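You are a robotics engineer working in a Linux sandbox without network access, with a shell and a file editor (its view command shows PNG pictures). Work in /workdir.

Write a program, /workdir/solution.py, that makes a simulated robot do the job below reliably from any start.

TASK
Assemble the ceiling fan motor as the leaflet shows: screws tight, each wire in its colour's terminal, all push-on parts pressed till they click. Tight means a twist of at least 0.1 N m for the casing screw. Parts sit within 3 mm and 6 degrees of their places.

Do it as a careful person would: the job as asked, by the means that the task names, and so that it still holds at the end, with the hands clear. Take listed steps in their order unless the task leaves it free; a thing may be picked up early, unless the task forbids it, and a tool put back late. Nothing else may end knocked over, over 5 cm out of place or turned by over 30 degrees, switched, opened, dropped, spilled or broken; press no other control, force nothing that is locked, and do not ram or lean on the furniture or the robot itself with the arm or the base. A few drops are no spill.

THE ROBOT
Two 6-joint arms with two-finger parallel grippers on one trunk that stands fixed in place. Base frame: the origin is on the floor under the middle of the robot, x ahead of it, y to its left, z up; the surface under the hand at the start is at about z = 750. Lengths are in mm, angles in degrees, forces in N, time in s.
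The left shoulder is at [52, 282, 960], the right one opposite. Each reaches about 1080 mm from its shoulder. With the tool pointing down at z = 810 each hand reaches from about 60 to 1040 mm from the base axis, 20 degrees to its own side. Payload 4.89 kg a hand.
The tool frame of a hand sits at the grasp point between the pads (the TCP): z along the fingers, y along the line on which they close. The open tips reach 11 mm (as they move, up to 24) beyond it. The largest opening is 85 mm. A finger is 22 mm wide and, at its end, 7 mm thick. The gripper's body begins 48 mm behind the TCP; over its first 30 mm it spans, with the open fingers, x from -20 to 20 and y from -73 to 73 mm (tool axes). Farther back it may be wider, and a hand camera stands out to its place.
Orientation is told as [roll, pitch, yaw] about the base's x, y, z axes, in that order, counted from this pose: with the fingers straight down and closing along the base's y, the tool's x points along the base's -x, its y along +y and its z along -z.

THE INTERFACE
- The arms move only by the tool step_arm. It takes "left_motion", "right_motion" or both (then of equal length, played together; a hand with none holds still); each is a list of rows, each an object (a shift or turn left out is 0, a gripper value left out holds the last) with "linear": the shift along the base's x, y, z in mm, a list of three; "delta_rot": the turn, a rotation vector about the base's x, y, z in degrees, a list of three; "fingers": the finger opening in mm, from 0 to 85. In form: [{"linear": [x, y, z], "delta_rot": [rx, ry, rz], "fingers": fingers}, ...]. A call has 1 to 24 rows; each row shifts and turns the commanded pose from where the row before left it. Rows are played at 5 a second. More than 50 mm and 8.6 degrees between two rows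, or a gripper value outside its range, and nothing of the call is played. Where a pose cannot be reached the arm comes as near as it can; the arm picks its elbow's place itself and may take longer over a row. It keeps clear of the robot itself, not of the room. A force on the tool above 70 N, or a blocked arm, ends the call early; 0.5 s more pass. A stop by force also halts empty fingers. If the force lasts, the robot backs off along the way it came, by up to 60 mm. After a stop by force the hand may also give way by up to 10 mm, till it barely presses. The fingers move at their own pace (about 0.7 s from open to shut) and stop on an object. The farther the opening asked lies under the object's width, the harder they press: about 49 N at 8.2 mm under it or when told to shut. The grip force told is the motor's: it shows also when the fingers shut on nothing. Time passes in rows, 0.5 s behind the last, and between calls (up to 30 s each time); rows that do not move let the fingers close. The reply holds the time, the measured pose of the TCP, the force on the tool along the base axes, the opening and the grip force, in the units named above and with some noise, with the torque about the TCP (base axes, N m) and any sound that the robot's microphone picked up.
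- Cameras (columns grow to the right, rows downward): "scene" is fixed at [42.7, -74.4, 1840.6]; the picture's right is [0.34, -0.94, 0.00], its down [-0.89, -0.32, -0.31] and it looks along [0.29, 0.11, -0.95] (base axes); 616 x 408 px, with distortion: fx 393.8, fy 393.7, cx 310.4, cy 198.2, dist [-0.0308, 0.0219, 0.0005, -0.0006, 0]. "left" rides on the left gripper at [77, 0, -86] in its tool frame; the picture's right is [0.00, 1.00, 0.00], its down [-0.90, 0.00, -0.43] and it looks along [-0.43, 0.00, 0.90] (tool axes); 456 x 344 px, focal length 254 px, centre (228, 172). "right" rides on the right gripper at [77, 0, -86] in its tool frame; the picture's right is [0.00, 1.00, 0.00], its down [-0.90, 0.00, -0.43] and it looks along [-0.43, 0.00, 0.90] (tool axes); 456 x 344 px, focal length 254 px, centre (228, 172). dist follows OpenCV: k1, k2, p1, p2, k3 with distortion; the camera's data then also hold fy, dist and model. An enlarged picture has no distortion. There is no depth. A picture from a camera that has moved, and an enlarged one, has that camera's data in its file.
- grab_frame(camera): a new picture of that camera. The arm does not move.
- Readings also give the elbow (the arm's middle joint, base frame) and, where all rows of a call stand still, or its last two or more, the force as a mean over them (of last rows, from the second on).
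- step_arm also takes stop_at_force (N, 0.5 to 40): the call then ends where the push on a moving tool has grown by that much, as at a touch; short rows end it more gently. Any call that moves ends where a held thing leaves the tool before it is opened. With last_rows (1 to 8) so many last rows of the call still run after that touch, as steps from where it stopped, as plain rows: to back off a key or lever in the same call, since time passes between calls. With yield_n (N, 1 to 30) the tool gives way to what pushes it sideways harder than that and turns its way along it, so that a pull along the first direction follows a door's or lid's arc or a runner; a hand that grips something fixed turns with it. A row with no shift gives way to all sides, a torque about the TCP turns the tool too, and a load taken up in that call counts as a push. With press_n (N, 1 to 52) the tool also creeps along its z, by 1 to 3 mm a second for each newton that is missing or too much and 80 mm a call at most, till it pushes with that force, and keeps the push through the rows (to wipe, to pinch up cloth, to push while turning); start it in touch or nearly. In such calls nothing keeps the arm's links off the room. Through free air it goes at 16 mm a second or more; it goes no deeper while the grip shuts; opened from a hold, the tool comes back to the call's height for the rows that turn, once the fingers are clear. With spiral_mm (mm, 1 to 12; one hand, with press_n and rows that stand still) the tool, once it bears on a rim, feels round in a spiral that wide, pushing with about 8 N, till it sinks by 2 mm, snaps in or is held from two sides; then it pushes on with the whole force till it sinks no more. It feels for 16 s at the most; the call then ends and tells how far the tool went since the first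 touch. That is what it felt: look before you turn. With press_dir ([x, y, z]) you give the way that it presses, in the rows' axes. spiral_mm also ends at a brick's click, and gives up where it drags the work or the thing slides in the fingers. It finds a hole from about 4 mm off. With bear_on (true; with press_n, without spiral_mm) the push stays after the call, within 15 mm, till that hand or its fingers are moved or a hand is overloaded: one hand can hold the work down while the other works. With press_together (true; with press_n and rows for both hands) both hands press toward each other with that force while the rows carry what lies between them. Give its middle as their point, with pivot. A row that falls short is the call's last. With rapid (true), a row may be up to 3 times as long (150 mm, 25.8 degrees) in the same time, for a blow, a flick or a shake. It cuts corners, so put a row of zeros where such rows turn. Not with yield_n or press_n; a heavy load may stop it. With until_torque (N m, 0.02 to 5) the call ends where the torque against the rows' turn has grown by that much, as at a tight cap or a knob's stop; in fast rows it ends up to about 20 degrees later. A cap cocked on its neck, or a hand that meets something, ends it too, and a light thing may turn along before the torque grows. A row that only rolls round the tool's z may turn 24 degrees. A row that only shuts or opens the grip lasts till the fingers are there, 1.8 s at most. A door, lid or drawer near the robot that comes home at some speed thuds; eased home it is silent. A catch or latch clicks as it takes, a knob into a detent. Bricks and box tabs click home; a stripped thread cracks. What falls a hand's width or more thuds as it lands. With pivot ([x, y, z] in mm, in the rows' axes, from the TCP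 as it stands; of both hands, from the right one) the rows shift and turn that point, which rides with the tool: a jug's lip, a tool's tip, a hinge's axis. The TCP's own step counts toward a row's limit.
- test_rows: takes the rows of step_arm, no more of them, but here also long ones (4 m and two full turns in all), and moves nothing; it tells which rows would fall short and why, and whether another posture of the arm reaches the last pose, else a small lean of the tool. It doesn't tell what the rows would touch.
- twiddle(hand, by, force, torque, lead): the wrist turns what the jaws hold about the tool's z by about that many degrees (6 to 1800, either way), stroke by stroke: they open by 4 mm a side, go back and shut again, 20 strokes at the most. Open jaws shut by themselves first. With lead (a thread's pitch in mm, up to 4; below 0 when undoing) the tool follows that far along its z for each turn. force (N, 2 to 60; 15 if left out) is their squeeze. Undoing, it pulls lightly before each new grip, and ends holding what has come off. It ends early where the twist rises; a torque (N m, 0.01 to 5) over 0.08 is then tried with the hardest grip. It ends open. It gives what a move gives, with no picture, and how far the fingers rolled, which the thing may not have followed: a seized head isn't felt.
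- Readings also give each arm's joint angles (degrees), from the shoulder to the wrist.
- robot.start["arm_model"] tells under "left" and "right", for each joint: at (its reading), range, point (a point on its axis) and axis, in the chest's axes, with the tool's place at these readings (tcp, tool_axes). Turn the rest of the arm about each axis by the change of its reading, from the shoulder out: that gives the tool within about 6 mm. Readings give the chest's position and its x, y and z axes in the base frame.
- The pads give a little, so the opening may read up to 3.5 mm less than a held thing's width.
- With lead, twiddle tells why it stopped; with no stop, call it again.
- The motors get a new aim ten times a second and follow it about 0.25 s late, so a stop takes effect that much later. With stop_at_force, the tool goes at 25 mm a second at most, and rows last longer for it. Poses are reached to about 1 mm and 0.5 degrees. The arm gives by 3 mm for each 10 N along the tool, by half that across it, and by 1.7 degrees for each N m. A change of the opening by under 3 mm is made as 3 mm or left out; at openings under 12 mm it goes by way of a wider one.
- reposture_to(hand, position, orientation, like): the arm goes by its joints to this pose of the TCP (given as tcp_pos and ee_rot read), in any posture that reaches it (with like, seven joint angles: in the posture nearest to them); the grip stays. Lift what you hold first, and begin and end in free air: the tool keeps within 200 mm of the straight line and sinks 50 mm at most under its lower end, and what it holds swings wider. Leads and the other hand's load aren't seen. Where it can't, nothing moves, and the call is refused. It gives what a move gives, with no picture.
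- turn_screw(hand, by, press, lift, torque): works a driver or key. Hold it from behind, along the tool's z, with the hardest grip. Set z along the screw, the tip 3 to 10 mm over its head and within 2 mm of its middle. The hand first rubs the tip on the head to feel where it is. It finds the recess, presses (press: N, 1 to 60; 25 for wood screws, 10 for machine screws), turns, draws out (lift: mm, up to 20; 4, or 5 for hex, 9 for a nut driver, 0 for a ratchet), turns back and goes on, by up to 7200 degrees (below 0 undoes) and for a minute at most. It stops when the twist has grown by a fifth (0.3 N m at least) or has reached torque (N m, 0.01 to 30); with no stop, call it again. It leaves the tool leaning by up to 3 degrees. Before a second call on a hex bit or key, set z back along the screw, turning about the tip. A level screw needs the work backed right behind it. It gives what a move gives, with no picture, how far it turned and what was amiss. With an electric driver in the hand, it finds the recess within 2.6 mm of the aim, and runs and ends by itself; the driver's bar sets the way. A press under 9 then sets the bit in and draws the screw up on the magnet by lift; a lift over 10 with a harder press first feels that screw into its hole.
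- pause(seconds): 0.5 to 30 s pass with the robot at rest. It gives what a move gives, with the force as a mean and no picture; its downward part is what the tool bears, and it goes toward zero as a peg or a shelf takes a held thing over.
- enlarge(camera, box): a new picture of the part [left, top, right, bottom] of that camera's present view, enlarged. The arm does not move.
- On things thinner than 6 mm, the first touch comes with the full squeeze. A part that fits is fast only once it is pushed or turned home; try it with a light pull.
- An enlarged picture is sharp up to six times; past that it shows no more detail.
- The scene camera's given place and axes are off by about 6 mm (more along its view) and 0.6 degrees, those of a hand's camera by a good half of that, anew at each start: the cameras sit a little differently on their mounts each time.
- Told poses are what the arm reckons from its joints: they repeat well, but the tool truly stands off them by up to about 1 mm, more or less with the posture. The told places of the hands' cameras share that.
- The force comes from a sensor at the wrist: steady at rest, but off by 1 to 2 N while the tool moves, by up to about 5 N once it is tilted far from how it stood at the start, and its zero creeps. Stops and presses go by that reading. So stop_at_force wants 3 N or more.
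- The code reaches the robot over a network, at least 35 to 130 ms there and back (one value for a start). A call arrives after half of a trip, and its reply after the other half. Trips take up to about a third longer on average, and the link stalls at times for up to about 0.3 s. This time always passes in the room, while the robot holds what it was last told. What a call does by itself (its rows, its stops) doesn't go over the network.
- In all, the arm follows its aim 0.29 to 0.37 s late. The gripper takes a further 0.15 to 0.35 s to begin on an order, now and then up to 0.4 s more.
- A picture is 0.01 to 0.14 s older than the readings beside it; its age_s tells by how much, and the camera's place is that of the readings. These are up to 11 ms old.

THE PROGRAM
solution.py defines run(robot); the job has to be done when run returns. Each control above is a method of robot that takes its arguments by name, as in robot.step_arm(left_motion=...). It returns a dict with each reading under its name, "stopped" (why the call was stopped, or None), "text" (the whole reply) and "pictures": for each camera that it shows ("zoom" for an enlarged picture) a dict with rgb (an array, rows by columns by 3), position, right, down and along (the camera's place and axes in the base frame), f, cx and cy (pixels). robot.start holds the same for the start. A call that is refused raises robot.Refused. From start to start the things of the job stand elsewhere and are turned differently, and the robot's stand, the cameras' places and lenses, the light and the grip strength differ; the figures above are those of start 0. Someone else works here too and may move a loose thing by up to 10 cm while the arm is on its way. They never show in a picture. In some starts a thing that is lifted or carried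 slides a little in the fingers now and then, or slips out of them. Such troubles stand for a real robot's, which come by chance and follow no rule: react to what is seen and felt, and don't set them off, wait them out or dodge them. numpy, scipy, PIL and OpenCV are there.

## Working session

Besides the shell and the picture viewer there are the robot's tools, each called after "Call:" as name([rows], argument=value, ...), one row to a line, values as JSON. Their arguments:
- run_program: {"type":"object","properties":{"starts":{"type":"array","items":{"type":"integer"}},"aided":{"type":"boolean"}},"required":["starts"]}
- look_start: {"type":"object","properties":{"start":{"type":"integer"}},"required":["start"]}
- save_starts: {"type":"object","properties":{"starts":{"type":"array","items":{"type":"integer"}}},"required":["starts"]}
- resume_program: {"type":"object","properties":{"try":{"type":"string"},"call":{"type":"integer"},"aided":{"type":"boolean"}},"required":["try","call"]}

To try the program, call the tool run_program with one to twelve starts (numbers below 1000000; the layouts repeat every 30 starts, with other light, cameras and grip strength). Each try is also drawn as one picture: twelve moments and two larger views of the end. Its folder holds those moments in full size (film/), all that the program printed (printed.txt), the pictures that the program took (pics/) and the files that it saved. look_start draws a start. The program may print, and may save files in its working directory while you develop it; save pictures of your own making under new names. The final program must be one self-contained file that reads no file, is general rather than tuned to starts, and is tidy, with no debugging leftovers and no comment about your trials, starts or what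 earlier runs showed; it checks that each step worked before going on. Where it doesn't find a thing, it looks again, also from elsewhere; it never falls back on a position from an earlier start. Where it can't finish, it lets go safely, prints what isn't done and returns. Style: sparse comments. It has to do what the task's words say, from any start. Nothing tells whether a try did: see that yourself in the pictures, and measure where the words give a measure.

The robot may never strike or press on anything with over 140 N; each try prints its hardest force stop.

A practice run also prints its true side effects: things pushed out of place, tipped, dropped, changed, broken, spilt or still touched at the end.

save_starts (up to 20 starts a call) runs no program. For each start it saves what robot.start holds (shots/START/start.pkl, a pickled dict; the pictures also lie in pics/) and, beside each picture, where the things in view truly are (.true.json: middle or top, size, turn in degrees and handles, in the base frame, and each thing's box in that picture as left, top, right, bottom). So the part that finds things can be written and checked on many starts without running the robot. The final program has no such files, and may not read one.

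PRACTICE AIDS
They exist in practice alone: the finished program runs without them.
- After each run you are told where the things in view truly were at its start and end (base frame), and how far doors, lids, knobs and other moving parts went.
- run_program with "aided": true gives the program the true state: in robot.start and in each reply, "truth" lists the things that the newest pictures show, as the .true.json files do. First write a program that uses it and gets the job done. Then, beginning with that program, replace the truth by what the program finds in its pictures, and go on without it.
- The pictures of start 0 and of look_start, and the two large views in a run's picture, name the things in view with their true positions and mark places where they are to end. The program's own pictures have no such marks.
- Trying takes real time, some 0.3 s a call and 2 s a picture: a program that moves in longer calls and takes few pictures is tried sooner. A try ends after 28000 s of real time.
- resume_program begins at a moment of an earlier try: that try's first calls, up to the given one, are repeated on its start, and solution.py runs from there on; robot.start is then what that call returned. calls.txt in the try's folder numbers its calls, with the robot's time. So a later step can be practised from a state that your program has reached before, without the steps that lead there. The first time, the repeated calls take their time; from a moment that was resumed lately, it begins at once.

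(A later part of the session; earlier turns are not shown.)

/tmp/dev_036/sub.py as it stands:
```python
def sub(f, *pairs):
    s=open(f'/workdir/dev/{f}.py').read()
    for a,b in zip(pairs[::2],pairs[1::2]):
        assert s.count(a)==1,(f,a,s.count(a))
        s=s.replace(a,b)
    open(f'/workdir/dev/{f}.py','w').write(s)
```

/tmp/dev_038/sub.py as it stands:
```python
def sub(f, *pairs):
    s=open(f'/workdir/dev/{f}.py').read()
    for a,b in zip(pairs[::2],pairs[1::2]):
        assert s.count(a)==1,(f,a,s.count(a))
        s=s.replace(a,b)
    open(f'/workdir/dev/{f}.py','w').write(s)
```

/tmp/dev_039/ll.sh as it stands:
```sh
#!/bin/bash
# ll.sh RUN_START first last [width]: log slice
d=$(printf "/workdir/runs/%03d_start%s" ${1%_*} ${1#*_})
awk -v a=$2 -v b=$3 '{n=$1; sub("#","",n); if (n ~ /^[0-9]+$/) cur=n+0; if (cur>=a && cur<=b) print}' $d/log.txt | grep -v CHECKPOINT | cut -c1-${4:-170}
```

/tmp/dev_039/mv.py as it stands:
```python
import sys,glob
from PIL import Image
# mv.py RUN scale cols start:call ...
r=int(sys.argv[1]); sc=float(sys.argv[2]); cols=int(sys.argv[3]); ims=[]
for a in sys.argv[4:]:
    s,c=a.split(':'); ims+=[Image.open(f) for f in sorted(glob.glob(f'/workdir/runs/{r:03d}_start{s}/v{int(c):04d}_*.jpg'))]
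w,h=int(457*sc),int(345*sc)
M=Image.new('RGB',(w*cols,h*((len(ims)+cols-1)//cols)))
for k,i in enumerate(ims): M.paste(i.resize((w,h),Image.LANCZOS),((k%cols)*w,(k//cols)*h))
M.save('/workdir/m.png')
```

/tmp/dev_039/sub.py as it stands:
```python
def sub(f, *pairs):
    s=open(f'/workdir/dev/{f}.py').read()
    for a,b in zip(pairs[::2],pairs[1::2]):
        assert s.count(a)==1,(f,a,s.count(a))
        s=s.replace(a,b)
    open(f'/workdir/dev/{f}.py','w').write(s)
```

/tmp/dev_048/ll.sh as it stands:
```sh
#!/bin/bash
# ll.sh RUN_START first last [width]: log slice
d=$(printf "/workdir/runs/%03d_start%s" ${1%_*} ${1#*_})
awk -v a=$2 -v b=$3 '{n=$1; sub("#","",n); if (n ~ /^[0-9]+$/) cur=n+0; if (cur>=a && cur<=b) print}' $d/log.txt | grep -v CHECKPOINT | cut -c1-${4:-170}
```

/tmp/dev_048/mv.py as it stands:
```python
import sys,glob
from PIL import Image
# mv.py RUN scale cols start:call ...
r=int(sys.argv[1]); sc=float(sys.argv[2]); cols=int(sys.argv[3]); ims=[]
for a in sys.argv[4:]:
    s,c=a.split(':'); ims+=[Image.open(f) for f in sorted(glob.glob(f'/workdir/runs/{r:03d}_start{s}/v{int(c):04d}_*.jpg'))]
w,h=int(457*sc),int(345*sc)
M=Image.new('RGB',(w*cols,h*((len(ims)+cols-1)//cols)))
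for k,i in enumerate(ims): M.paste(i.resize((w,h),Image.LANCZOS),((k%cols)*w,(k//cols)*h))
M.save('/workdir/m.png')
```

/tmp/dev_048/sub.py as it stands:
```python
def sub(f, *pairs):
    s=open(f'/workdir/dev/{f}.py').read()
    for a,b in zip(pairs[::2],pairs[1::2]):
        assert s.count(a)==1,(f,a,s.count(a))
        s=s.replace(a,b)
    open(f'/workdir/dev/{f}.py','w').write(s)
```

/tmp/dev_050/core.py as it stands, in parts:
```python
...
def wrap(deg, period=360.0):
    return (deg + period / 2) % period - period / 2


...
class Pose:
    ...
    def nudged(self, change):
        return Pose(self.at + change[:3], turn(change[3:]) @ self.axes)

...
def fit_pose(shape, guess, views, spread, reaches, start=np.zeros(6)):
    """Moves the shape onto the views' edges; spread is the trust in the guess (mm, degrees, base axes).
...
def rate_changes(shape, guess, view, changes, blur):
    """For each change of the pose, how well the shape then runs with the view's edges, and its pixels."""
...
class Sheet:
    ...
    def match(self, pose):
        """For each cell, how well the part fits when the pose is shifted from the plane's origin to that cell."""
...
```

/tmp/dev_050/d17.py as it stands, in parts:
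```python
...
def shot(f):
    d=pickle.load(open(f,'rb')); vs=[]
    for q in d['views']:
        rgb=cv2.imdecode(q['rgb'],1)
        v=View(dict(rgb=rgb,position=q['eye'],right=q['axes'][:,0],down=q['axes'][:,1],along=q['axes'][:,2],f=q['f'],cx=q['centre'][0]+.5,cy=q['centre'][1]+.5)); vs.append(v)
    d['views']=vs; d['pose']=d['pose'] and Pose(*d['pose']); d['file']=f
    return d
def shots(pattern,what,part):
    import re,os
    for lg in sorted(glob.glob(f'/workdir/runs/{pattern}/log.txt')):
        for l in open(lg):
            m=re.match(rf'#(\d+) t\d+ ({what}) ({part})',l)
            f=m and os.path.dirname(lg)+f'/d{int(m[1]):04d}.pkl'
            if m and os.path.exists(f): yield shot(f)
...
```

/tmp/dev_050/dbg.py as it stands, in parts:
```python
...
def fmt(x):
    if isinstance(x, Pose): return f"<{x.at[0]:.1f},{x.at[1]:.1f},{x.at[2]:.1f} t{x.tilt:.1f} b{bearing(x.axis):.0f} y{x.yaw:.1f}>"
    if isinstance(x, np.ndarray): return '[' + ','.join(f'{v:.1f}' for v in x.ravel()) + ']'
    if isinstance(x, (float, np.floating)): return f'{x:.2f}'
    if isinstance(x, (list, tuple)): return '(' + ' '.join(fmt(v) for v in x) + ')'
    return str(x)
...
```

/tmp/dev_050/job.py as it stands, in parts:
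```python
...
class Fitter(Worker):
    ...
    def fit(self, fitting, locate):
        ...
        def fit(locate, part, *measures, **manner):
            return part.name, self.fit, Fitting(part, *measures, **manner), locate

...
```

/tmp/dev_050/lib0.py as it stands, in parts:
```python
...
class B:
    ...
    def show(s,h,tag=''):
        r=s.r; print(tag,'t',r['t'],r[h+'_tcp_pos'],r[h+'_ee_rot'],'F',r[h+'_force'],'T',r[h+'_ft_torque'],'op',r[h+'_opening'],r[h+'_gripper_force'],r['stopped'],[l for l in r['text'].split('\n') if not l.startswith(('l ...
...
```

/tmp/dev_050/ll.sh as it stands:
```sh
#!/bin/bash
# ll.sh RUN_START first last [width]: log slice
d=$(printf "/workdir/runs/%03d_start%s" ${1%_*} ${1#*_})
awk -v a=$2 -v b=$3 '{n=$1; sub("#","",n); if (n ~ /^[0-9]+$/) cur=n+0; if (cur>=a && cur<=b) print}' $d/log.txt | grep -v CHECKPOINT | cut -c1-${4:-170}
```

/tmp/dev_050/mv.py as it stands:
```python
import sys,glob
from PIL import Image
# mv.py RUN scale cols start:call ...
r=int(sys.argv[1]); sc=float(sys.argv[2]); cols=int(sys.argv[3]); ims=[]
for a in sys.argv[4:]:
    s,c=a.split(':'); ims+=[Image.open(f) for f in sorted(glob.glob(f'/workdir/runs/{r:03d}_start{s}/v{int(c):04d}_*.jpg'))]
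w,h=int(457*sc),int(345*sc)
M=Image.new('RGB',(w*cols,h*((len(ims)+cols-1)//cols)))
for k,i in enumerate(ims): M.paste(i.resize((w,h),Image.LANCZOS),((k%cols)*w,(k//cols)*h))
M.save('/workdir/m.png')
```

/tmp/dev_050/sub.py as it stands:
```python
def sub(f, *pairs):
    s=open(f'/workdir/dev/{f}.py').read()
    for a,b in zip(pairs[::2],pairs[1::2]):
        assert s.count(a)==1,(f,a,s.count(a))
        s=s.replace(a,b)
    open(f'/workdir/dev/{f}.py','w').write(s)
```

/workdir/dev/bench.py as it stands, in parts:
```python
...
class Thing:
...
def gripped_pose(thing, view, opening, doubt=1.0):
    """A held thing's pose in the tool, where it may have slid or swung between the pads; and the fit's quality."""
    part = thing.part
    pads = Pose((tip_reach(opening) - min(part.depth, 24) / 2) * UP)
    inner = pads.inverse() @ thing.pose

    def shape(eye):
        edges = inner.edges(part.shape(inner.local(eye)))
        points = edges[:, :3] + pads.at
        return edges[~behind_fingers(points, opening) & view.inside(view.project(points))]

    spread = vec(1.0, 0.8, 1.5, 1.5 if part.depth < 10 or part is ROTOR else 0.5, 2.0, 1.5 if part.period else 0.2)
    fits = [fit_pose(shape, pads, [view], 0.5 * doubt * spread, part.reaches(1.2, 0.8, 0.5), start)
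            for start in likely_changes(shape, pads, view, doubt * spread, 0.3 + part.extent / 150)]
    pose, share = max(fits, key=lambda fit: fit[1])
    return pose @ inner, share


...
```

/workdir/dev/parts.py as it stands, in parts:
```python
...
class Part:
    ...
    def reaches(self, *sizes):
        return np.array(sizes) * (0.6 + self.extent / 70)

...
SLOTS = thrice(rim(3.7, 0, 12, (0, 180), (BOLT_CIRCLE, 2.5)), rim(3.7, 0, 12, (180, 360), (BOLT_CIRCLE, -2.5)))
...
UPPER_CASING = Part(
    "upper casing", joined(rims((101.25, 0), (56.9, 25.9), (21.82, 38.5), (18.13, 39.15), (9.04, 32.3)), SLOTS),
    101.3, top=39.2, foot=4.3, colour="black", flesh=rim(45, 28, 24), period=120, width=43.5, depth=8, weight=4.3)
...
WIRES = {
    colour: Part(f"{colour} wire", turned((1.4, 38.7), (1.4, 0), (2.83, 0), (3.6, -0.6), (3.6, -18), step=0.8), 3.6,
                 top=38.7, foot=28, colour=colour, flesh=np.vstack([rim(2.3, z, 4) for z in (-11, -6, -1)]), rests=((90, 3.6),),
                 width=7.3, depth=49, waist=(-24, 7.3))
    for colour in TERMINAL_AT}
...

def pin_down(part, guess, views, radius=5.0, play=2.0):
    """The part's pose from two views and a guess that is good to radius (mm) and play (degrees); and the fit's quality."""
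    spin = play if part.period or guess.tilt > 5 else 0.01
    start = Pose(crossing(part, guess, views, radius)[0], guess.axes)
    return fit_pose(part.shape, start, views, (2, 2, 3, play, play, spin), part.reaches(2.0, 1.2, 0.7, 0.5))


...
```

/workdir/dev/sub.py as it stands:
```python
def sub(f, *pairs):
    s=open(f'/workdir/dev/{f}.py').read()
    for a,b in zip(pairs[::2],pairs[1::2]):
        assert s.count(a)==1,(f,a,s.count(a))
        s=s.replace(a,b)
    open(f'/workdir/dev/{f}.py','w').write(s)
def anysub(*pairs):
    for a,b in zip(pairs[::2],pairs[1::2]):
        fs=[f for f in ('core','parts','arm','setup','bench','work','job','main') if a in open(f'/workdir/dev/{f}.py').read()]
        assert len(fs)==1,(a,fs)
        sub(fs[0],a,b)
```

View /workdir/m.png

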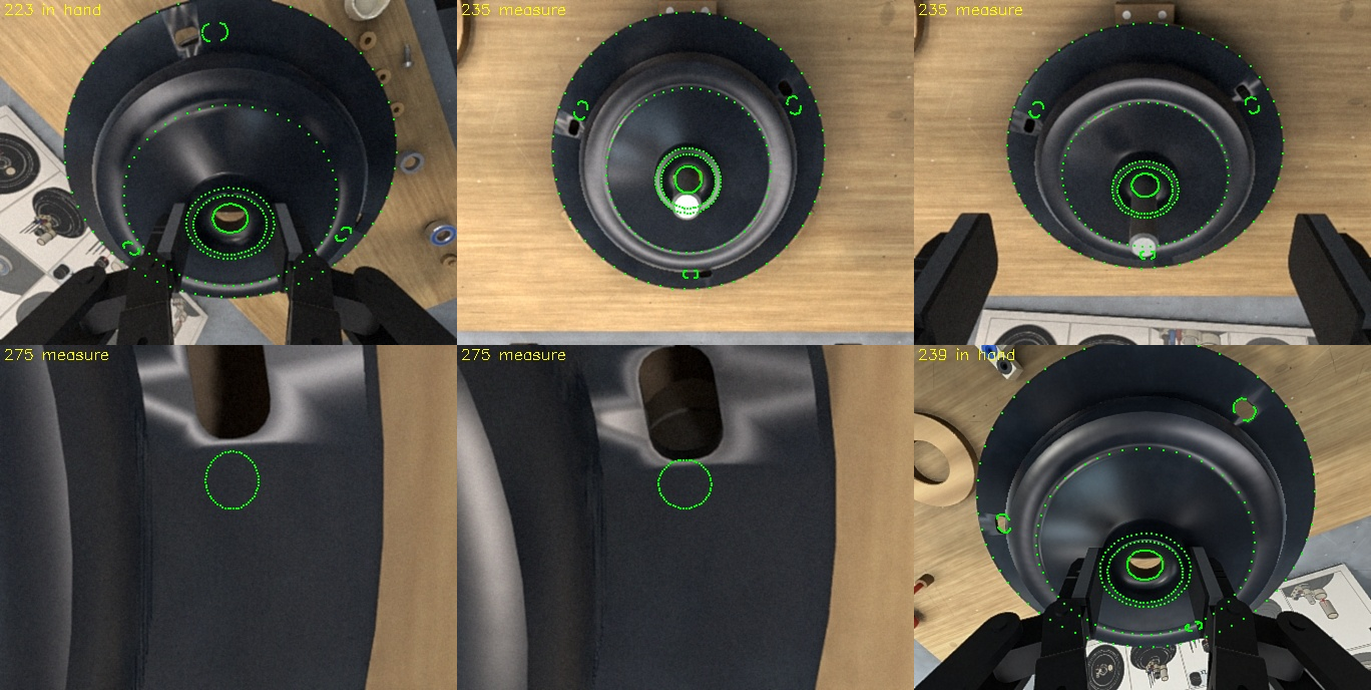

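```bash
cd /workdir && dev/ll.sh 54_268 912 990 175 | grep -v " test " | grep -vE "^  [0-9]+ [LR][0-9]+  f=85 p" | grep -v "^  File\|^    " | head -90; python3 dev/mv.py 54 0.9 4 $(grep -E "^#9[3-8].*(inspect|in hand) black" runs/054_start268/log.txt | cut -d' ' -f1 | tr -d '#' | sort -u | sed 's/^/268:/')
```

```text
  912 R2  p[379.9,-369.7,865.4] r[-0.1,0.0,0.1] F[-0.2,-0.7,0.0] op21.6 g0 
  913 R2  p[379.9,-369.8,865.4] r[0.4,0.0,-0.4] F[-0.5,-1.5,0.5] op21.6 g0 
  914 R24 stop_at_force=4 p[379.6,-369.9,817.5] r[0.1,0.1,0.0] F[0.3,-1.3,0.6] op21.6 g0 
  915 R5 stop_at_force=4 p[379.8,-370.0,807.2] r[0.0,0.1,0.0] F[-0.3,-0.9,0.5] op21.6 g0 
  916 R1  f=0 p[379.8,-370.0,807.2] r[0.0,0.1,0.0] F[-0.1,-1.4,0.4] op7.6 g57 
  917 R1  p[379.8,-370.0,807.2] r[0.0,0.1,0.0] F[-0.2,-1.1,0.6] op7.6 g57 
  918 R5  p[379.3,-369.8,832.7] r[0.0,0.0,0.0] F[0.9,-1.4,0.7] op7.6 g57 
  920 R15  p[418.9,-134.9,964.4] r[0.0,0.1,0.0] F[0.5,-1.5,-0.2] op0.0 g46 stopped in row 12 (right hand): the held thing left the tool; the commanded pose is now the measured
  921 R3  p[418.9,-134.9,964.7] r[0.1,0.1,0.0] F[0.3,-1.6,-0.3] op0.0 g46 
#921 t2205 TROUBLE Trouble('the black wire slipped out')
  925 R1  p[455.6,-41.4,947.3] r[-0.1,-0.1,-0.1] F[0.0,-1.6,-0.4] op85.2 g0 
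#927 t2210 measure terminal holder <414.3,-41.9,864.7 t0.0 b-112 y-2.2> 0.64
   truth nylon terminal holder [415,-34,856] z[845,866] tilt 2 yaw -92
  931 R1  p[459.2,-135.1,933.2] r[0.2,0.1,0.0] F[0.3,-1.2,-0.7] op85.2 g0 
#933 t2217 inspect black wire right <424.8,-159.9,764.0 t91.1 b-116 y-116.5> 0.46
   truth black wire tail [423,-166,766] z[760,771] tilt 90 yaw -27
#933 t2217 inspect black wire right <424.8,-159.9,764.0 t91.1 b-116 y-116.5> 0.46
   truth black wire tail [423,-166,766] z[760,771] tilt 90 yaw -27
#937 t2250 spot black wire (([10.0,-130.0] 0.55) ([-23.0,-85.0] 0.47))
#942 t2258 inspect black wire right <421.4,-170.2,765.2 t88.0 b63 y51.6> 0.73
   truth black wire tail [423,-166,766] z[760,771] tilt 90 yaw -27
#943 t2258 pick black wire right <410.6,-191.6,787.7 t180.0 b0 y-116.7> 7.30 19.30 2.11
  944 R9  f=19 p[411.2,-190.4,803.5] r[0.1,0.1,63.2] F[-0.2,-1.8,1.9] op19.6 g0 
  945 R10 stop_at_force=4 p[411.2,-190.5,786.8] r[0.1,0.0,63.1] F[-0.3,-1.7,1.4] op19.6 g0 TOUCH
  946 R1  p[411.3,-190.4,787.8] r[0.1,0.0,63.1] F[0.6,-1.7,0.4] op19.6 g0 
  947 R1  f=0 p[411.3,-190.4,787.8] r[0.1,0.0,63.1] F[0.7,-1.7,0.6] op7.2 g57 
  948 R1  p[411.3,-190.4,787.8] r[0.1,0.0,63.1] F[0.6,-1.4,0.8] op7.2 g57 
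  949 R5  p[411.0,-190.4,811.6] r[0.1,0.3,63.2] F[-0.6,-1.1,-3.1] op7.2 g57 
  950 R9  p[513.3,-260.1,877.3] r[-0.2,-43.4,90.2] F[0.4,-1.1,1.5] op7.2 g56 
#951 t2273 in hand black wire <-23.6,0.0,21.7 t92.0 b180 y-11.9> <-23.5,-0.7,21.9 t91.9 b180 y-11.9> 0.27
   truth black wire tail [513,-220,873] z[857,889] tilt 71 yaw -18
#951 t2273 wider <-22.1,-5.5,26.9 t86.0 b-180 y-11.8> 0.78
#951 t2273 handover <518.2,-226.4,872.2 t50.6 b90 y77.7> <518.3,-215.6,881.1 t129.4 b-90 y179.5>
  952 L17  f=19 p[518.2,-165.9,921.3] r[-50.4,0.3,-0.2] F[-1.6,-0.3,0.6] op18.8 g0 
  953 L2  p[519.0,-166.2,921.5] r[-51.0,0.2,-0.2] F[-2.0,-1.1,0.5] op18.8 g0 
  954 L2  p[518.1,-166.4,921.7] r[-50.5,0.2,-0.2] F[-1.5,-0.9,0.3] op18.8 g0 
  955 L24 stop_at_force=5.0 p[519.0,-180.3,909.8] r[-50.4,0.2,-0.2] F[-1.0,-0.2,0.6] op18.8 g0 TOUCH
  956 L1  f=19 p[519.0,-180.3,909.8] r[-50.4,0.2,-0.2] F[-1.3,-0.3,0.9] op18.8 g0 
  957 L24 stop_at_force=5.0 p[518.6,-181.7,908.6] r[-50.4,0.2,-0.2] F[-1.7,0.4,0.9] op18.8 g0 TOUCH
  958 L1  f=19 p[518.5,-181.4,908.7] r[-50.4,0.2,-0.2] F[-1.6,-0.1,0.5] op18.8 g0 
  959 L6  p[518.9,-113.0,965.0] r[-50.6,0.1,0.0] F[-1.2,-1.8,0.1] op18.8 g0 
  960 L18  p[430.1,360.4,1440.8] r[-0.1,-0.2,0.3] F[-0.3,-0.2,0.0] op18.8 g0 
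#960 t2294 TROUBLE Miss('the black wire did not change hands')
  961 R18  p[429.8,-359.7,1441.3] r[0.1,-0.3,0.0] F[-0.2,-1.7,0.1] op7.2 g56 
  964 L1  p[454.4,-42.1,941.1] r[0.0,0.0,-0.3] F[-0.5,-0.3,0.9] op85.2 g0 
  966 L1  p[454.5,-42.3,946.2] r[0.0,0.0,-0.3] F[-0.8,-0.4,0.3] op85.2 g0 
#968 t2308 measure terminal holder <414.6,-41.8,864.4 t0.0 b-107 y-2.0> 0.59
   truth nylon terminal holder [415,-34,856] z[846,866] tilt 1 yaw -92
  969 L16  p[429.1,359.3,1439.4] r[0.0,0.0,-0.2] F[0.4,-0.2,-0.8] op85.2 g0 
  970 R22  p[508.4,-261.4,877.9] r[-0.7,-48.8,90.6] F[0.9,-1.2,2.2] op7.2 g57 
#971 t2319 in hand black wire <-22.1,-5.5,26.9 t86.0 b-180 y-11.8> <-22.1,-6.6,26.8 t86.0 b-180 y-11.9> 0.48
   truth black wire tail [508,-221,877] z[859,896] tilt 66 yaw -23
#971 t2319 wider <-17.8,-7.0,33.2 t81.5 b-180 y-11.9> 0.79
#971 t2319 handover <514.9,-225.5,868.6 t49.7 b90 y77.4> <514.9,-214.8,877.7 t130.3 b-90 y179.8>
  972 L17  f=19 p[514.3,-166.2,919.5] r[-49.6,0.1,-0.2] F[-1.0,-0.7,0.6] op19.6 g0 
  973 L2  p[515.1,-166.4,919.3] r[-49.7,0.0,-0.1] F[-1.3,-0.7,-0.1] op19.6 g0 
  974 L2  p[514.9,-165.3,919.3] r[-49.7,0.0,0.4] F[-1.3,-0.9,0.6] op19.6 g0 
  975 L24 stop_at_force=5.0 p[515.2,-201.8,887.3] r[-49.7,0.0,-0.1] F[-0.9,-0.7,0.2] op19.6 g0 
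  976 L9 stop_at_force=5.0 p[514.7,-212.8,879.0] r[-49.8,0.1,-0.1] F[-1.4,-2.3,1.6] op19.6 g1 TOUCH
  977 L1  f=0 p[514.7,-213.7,882.7] r[-50.8,0.0,-0.3] F[-3.6,-6.9,8.1] op7.6 g57 
  978 L1  p[514.7,-213.7,882.7] r[-50.8,0.0,-0.3] F[-3.8,-6.8,8.2] op7.6 g56 
  979 R1  f=19 p[508.6,-256.9,871.5] r[-0.6,-48.7,90.5] F[1.2,-0.8,1.6] op19.2 g0 
  980 R5  p[507.4,-317.9,926.0] r[-0.6,-48.7,90.5] F[2.0,-0.5,1.8] op19.2 g0 
  981 R17  p[430.9,-359.5,1441.3] r[0.2,-0.1,-0.1] F[-0.2,-1.6,0.5] op19.2 g0 
  983 L10  p[428.6,-81.0,1004.8] r[-0.8,0.0,-0.1] F[0.0,-0.3,0.6] op7.2 g57 
Traceback (most recent call last):
IndexError: index 0 is out of bounds for axis 0 with size 0
#984 t2349 FAILED IndexError('index 0 is out of bounds for axis 0 with size 0')
#985 t2349 view
#986 t2349 view
  987 L12  p[454.2,150.3,825.1] r[0.0,0.2,-0.2] F[-0.1,-0.1,0.6] op7.2 g56 
  988 L14 stop_at_force=5.0 p[454.5,150.1,805.3] r[0.0,0.2,-0.2] F[0.1,0.1,1.7] op7.2 g57 TOUCH
  989 L1  p[454.5,150.1,805.3] r[0.0,0.2,-0.2] F[-0.1,0.0,0.7] op7.2 g56 
  990 L1  f=15 p[454.5,150.0,806.0] r[0.0,0.2,-0.2] F[-0.1,0.1,0.4] op14.8 g0 
```

View /workdir/m.png

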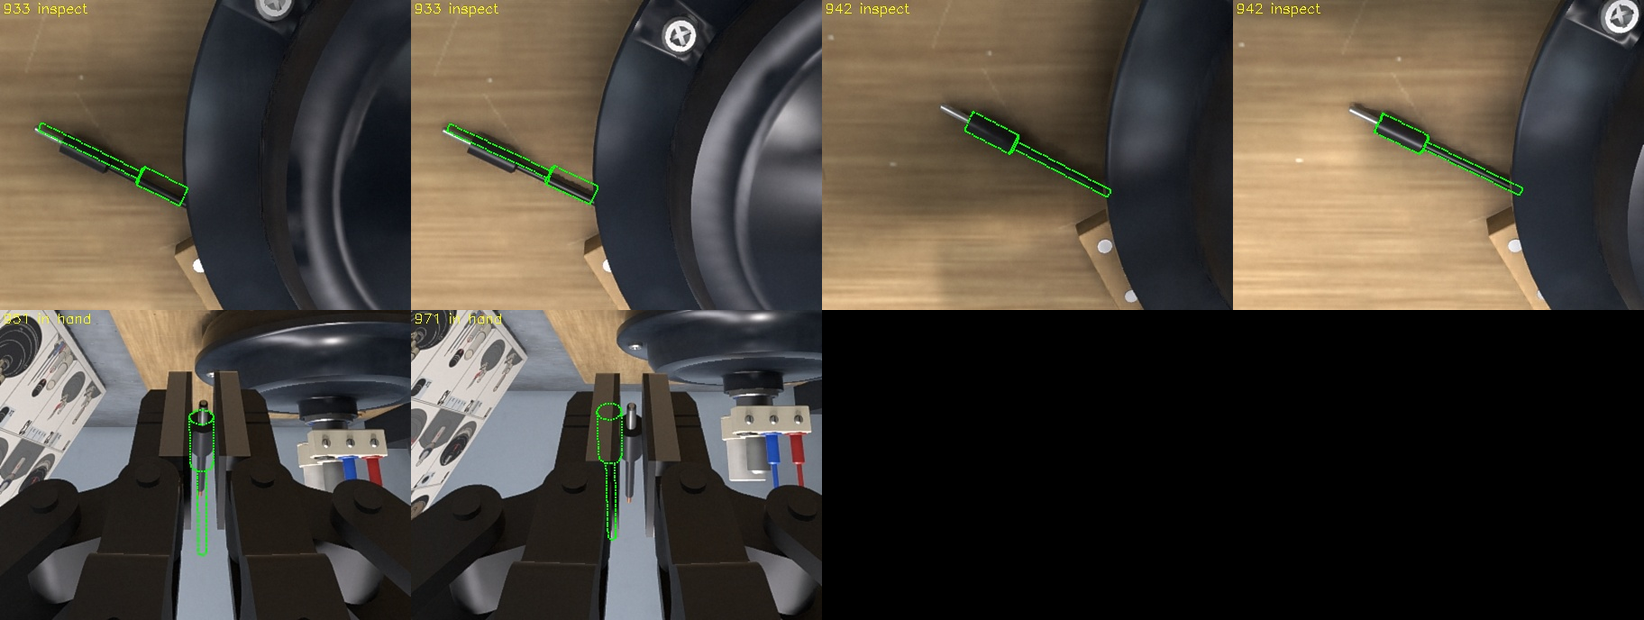

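```bash
cd /workdir && cp -r dev /tmp/dev_054 && python3 - <<'EOF'
exec(open('dev/sub.py').read())
sub('parts','''def pin_down(part, guess, views, radius=5.0, play=2.0):''','''def by_slots(pose, views):
    """The upper casing's pose, turned about its axis to where its slots show."""
    changes = np.outer(np.arange(-60, 60, 0.25), np.append(np.zeros(3), pose.axis))
    return pose.nudged(changes[sum(rate_changes(SLOTS, pose, view, changes, 0.7)[0] for view in views).argmax()])


def pin_down(part, guess, views, radius=5.0, play=2.0):''')
EOF
cat > dev/t36.py <<'EOF'
__name__='x'
exec(open('/workdir/dev/t29.py').read())
import sys
for what in ('in hand','measure','inspect'):
    out=[]
    for p in ('054_*','048_*','039_*','038_*','036_*'):
        for d in shots(p,what,'upper casing'):
            pose=d['pose']; A=np.arange(-60,60,.25)
            ch=np.outer(A,np.append(np.zeros(3),pose.axis))
            r=sum(rate_changes(SLOTS,pose,v,ch,float(sys.argv[1]))[0] for v in d['views'])/len(d['views'])
            b=A[r.argmax()]; sec=r[np.abs(wrap(A-b,120))>6].max()
            out.append((b,r.max(),sec))
            if abs(b)>0.8 or r.max()-sec<0.1: print(what,d['file'][14:],b,round(r.max(),2),round(sec,2))
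    out=np.array(out); print(what,len(out),np.percentile(out[:,0],[5,50,95]),np.percentile(out[:,1],[0,10,50]).round(2),np.percentile(out[:,1]-out[:,2],[0,10,50]).round(2))
EOF
python3 dev/t36.py 0.7; python3 dev/t36.py 0.3
```

```text
in hand 054_start233/d0277.pkl 30.0 0.15 0.15
in hand 054_start234/d0222.pkl 4.5 0.17 0.11
in hand 054_start239/d0223.pkl 34.25 0.16 0.14
in hand 048_start183/d0215.pkl 0.0 0.28 0.2
in hand 048_start188/d0231.pkl 4.5 0.55 0.13
in hand 048_start190/d0219.pkl -0.25 0.18 0.17
in hand 048_start197/d0295.pkl 0.25 0.22 0.16
in hand 038_start125/d0235.pkl -0.25 0.19 0.14
in hand 038_start127/d0263.pkl -0.5 0.23 0.14
in hand 56 [-0.31  0.    4.5 ] [0.15 0.22 0.43] [0.   0.07 0.3 ]
measure 054_start219/d0268.pkl 1.0 0.38 0.11
measure 054_start239/d0235.pkl 8.25 0.51 0.1
measure 048_start188/d0243.pkl 3.25 0.25 0.11
measure 039_start152/d0554.pkl -0.75 0.1 0.06
measure 56 [-0.06  0.    0.44] [0.1  0.37 0.51] [0.04 0.25 0.36]
inspect 048_start188/d0221.pkl 7.5 0.45 0.22
inspect 048_start188/d0221.pkl 7.5 0.45 0.22
inspect 048_start197/d0275.pkl 0.0 0.14 0.07
inspect 048_start197/d0275.pkl 0.0 0.14 0.07
inspect 039_start150/d0486.pkl -5.0 0.07 0.05
inspect 039_start150/d0486.pkl -5.0 0.07 0.05
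inspect 039_start152/d0491.pkl -8.0 0.41 0.13
inspect 039_start152/d0491.pkl -8.0 0.41 0.13
inspect 039_start153/d0406.pkl 9.75 0.11 0.09
inspect 039_start153/d0406.pkl 9.75 0.11 0.09
inspect 039_start153/d0444.pkl 0.25 0.08 0.05
inspect 039_start153/d0444.pkl 0.25 0.08 0.05
inspect 039_start153/d0482.pkl -4.75 0.07 0.05
inspect 039_start153/d0482.pkl -4.75 0.07 0.05
inspect 039_start154/d0565.pkl -12.25 0.08 0.08
inspect 039_start154/d0565.pkl -12.25 0.08 0.08
inspect 039_start160/d0575.pkl -0.25 0.15 0.07
inspect 039_start160/d0575.pkl -0.25 0.15 0.07
inspect 039_start161/d0525.pkl 2.5 0.16 0.06
inspect 039_start161/d0525.pkl 2.5 0.16 0.06
inspect 039_start162/d0555.pkl 10.75 0.09 0.08
inspect 039_start162/d0555.pkl 10.75 0.09 0.08
inspect 039_start169/d0684.pkl -40.25 0.13 0.07
inspect 039_start169/d0684.pkl -40.25 0.13 0.07
inspect 95 [-8.    0.25  7.5 ] [0.07 0.1  0.45] [0.   0.03 0.32]
in hand 054_start233/d0277.pkl 0.75 0.18 0.13
in hand 054_start234/d0222.pkl 0.0 0.18 0.15
in hand 054_start239/d0223.pkl 34.0 0.17 0.16
in hand 048_start183/d0215.pkl 0.0 0.26 0.17
in hand 048_start188/d0231.pkl 4.5 0.53 0.17
in hand 048_start190/d0219.pkl 0.0 0.18 0.14
in hand 048_start197/d0295.pkl 0.0 0.21 0.16
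in hand 038_start125/d0235.pkl -0.25 0.22 0.14
in hand 038_start133/d0229.pkl 0.0 0.24 0.15
in hand 56 [-0.25  0.    0.56] [0.17 0.22 0.41] [0.   0.09 0.27]
measure 054_start239/d0235.pkl 8.25 0.51 0.12
measure 048_start188/d0243.pkl 3.25 0.32 0.13
measure 039_start152/d0554.pkl -0.75 0.13 0.07
measure 56 [0.  0.  0.5] [0.13 0.41 0.54] [0.06 0.26 0.38]
inspect 048_start180/d0218.pkl -0.25 0.17 0.1
inspect 048_start180/d0218.pkl -0.25 0.17 0.1
inspect 048_start188/d0221.pkl 7.5 0.46 0.21
inspect 048_start188/d0221.pkl 7.5 0.46 0.21
inspect 048_start197/d0275.pkl -0.25 0.14 0.07
inspect 048_start197/d0275.pkl -0.25 0.14 0.07
inspect 039_start150/d0486.pkl -5.0 0.1 0.09
inspect 039_start150/d0486.pkl -5.0 0.1 0.09
inspect 039_start152/d0491.pkl -8.0 0.46 0.12
inspect 039_start152/d0491.pkl -8.0 0.46 0.12
inspect 039_start153/d0406.pkl 10.0 0.1 0.1
inspect 039_start153/d0406.pkl 10.0 0.1 0.1
inspect 039_start153/d0444.pkl -0.25 0.09 0.07
inspect 039_start153/d0444.pkl -0.25 0.09 0.07
inspect 039_start153/d0482.pkl 0.0 0.11 0.08
inspect 039_start153/d0482.pkl 0.0 0.11 0.08
inspect 039_start154/d0565.pkl -12.25 0.11 0.1
inspect 039_start154/d0565.pkl -12.25 0.11 0.1
inspect 039_start160/d0575.pkl -0.25 0.15 0.07
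inspect 039_start160/d0575.pkl -0.25 0.15 0.07
inspect 039_start161/d0525.pkl 2.5 0.17 0.07
inspect 039_start161/d0525.pkl 2.5 0.17 0.07
inspect 039_start162/d0555.pkl -43.75 0.09 0.08
inspect 039_start162/d0555.pkl -43.75 0.09 0.08
inspect 039_start169/d0684.pkl -39.5 0.16 0.06
inspect 039_start169/d0684.pkl -39.5 0.16 0.06
inspect 95 [-12.25   0.25   2.5 ] [0.09 0.11 0.49] [0.   0.03 0.36]
```

```bash
cd /workdir && python3 - <<'EOF'
exec(open('dev/sub.py').read())
sub('parts','rate_changes(SLOTS, pose, view, changes, 0.7)','rate_changes(SLOTS, pose, view, changes, 0.3)',
'''    return fit_pose(part.shape, start, views, (2, 2, 3, play, play, spin), part.reaches(2.0, 1.2, 0.7, 0.5))
''','''    pose, share = fit_pose(part.shape, start, views, (2, 2, 3, play, play, spin), part.reaches(2.0, 1.2, 0.7, 0.5))
    return by_slots(pose, views) if part is UPPER_CASING else pose, share
''')
EOF
grep -h -B2 " wider " runs/0{39,4[0-9],54}_start*/log.txt | grep -v "^--" | grep -v "^  [0-9]" | grep -v "truth casing screw" | sed 's/^#[0-9]* t[0-9]* //; s/ y[-0-9.]*>/>/g' | cut -c1-120 | head -90
```

```text
in hand stator <0.7,-0.2,76.5 t179.7 b62> <7.5,-0.1,78.0 t175.9 b177> 0.54
   truth wound stator [457,-39,890] z[829,952] tilt 1 yaw -76
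wider <7.6,-0.0,79.4 t179.1 b8> 0.71
in hand screwdriver <1.0,0.1,82.9 t179.3 b-177> <2.8,0.5,83.7 t178.4 b-170> 0.52
wider <5.3,0.4,89.8 t179.1 b-149> 0.71
in hand screwdriver <15.1,-0.2,19.2 t95.6 b180> <15.9,0.2,19.8 t94.9 b180> 0.50
wider <16.0,-0.1,20.1 t96.4 b-180> 0.65
in hand black wire <-23.6,0.0,21.7 t92.0 b180> <-23.5,-0.7,21.9 t91.9 b180> 0.27
   truth black wire tail [513,-220,873] z[857,889] tilt 71 yaw -18
wider <-22.1,-5.5,26.9 t86.0 b-180> 0.78
in hand black wire <-22.1,-5.5,26.9 t86.0 b-180> <-22.1,-6.6,26.8 t86.0 b-180> 0.48
   truth black wire tail [508,-221,877] z[859,896] tilt 66 yaw -23
wider <-17.8,-7.0,33.2 t81.5 b-180> 0.79
```

```bash
cd /workdir && python3 - <<'EOF'
exec(open('dev/sub.py').read())
sub('bench','''    pose, share = max(fits, key=lambda fit: fit[1])
    return pose @ inner, share
''','''    pose, share = max([(pads, 0.0)] + [fit for fit in fits if abs(fit[0].at[1]) < 3.2], key=lambda fit: fit[1])
    return pose @ inner, share
''')
EOF
cat > dev/t37.py <<'EOF'
__name__='x'
exec(open('/workdir/dev/t29.py').read())
d=shot('/workdir/runs/054_start268/d0951.pkl'); part=WIRES['black']
th=Thing(part,Pose([-23.6,0,21.7],d['pose'].axes))
for doubt in (1,3,5):
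    print(doubt,fmt(gripped_pose(th,d['views'][0],7.2,doubt)))
# lateral corrections seen so far
import collections
D=collections.defaultdict(list)
for lg in glob.glob('/workdir/runs/0[45]*/log.txt')+glob.glob('/workdir/runs/039*/log.txt'):
    for l in open(lg):
        m=re.match(r'#\d+ t\d+ in hand ([a-z ]+) <([-\d.]+),([-\d.]+),([-\d.]+) .*?> <([-\d.]+),([-\d.]+),([-\d.]+) t',l)
        if m: D[m[1]].append(abs(float(m[6])-float(m[3])))
for k,v in D.items(): print(k,len(v),np.sort(v)[-4:].round(1))
EOF
python3 dev/t37.py
```

```text
1 (<-24.0,-0.8,21.0 t92.5 b180 y-12.0> 0.27)
3 (<-18.1,-0.7,33.8 t78.8 b-180 y-11.9> 0.53)
5 (<-21.6,-0.6,27.5 t66.9 b-180 y-12.0> 0.75)
red bearing 33 [0.5 0.6 0.9 1. ]
rotor 32 [1.1 1.1 1.2 1.2]
stator 43 [0.5 0.6 1.1 1.3]
spacer 39 [0.8 0.8 1.  1.9]
upper casing 36 [0.6 0.8 1.  1.8]
blue bearing 35 [0.7 0.8 0.9 1.1]
screw 193 [1.7 1.9 2.  2.1]
screwdriver 72 [0.8 1.  1.1 1.5]
stop collar 30 [0.8 0.9 0.9 1.2]
terminal holder 29 [0.9 0.9 0.9 1.2]
capacitor 48 [1.2 1.2 1.2 1.7]
red wire 32 [0.5 0.5 0.9 0.9]
blue wire 31 [0.5 0.5 0.8 1.2]
black wire 29 [0.7 0.9 1.  1.1]
rubber cap 29 [0.9 1.  1.  1.1]
```

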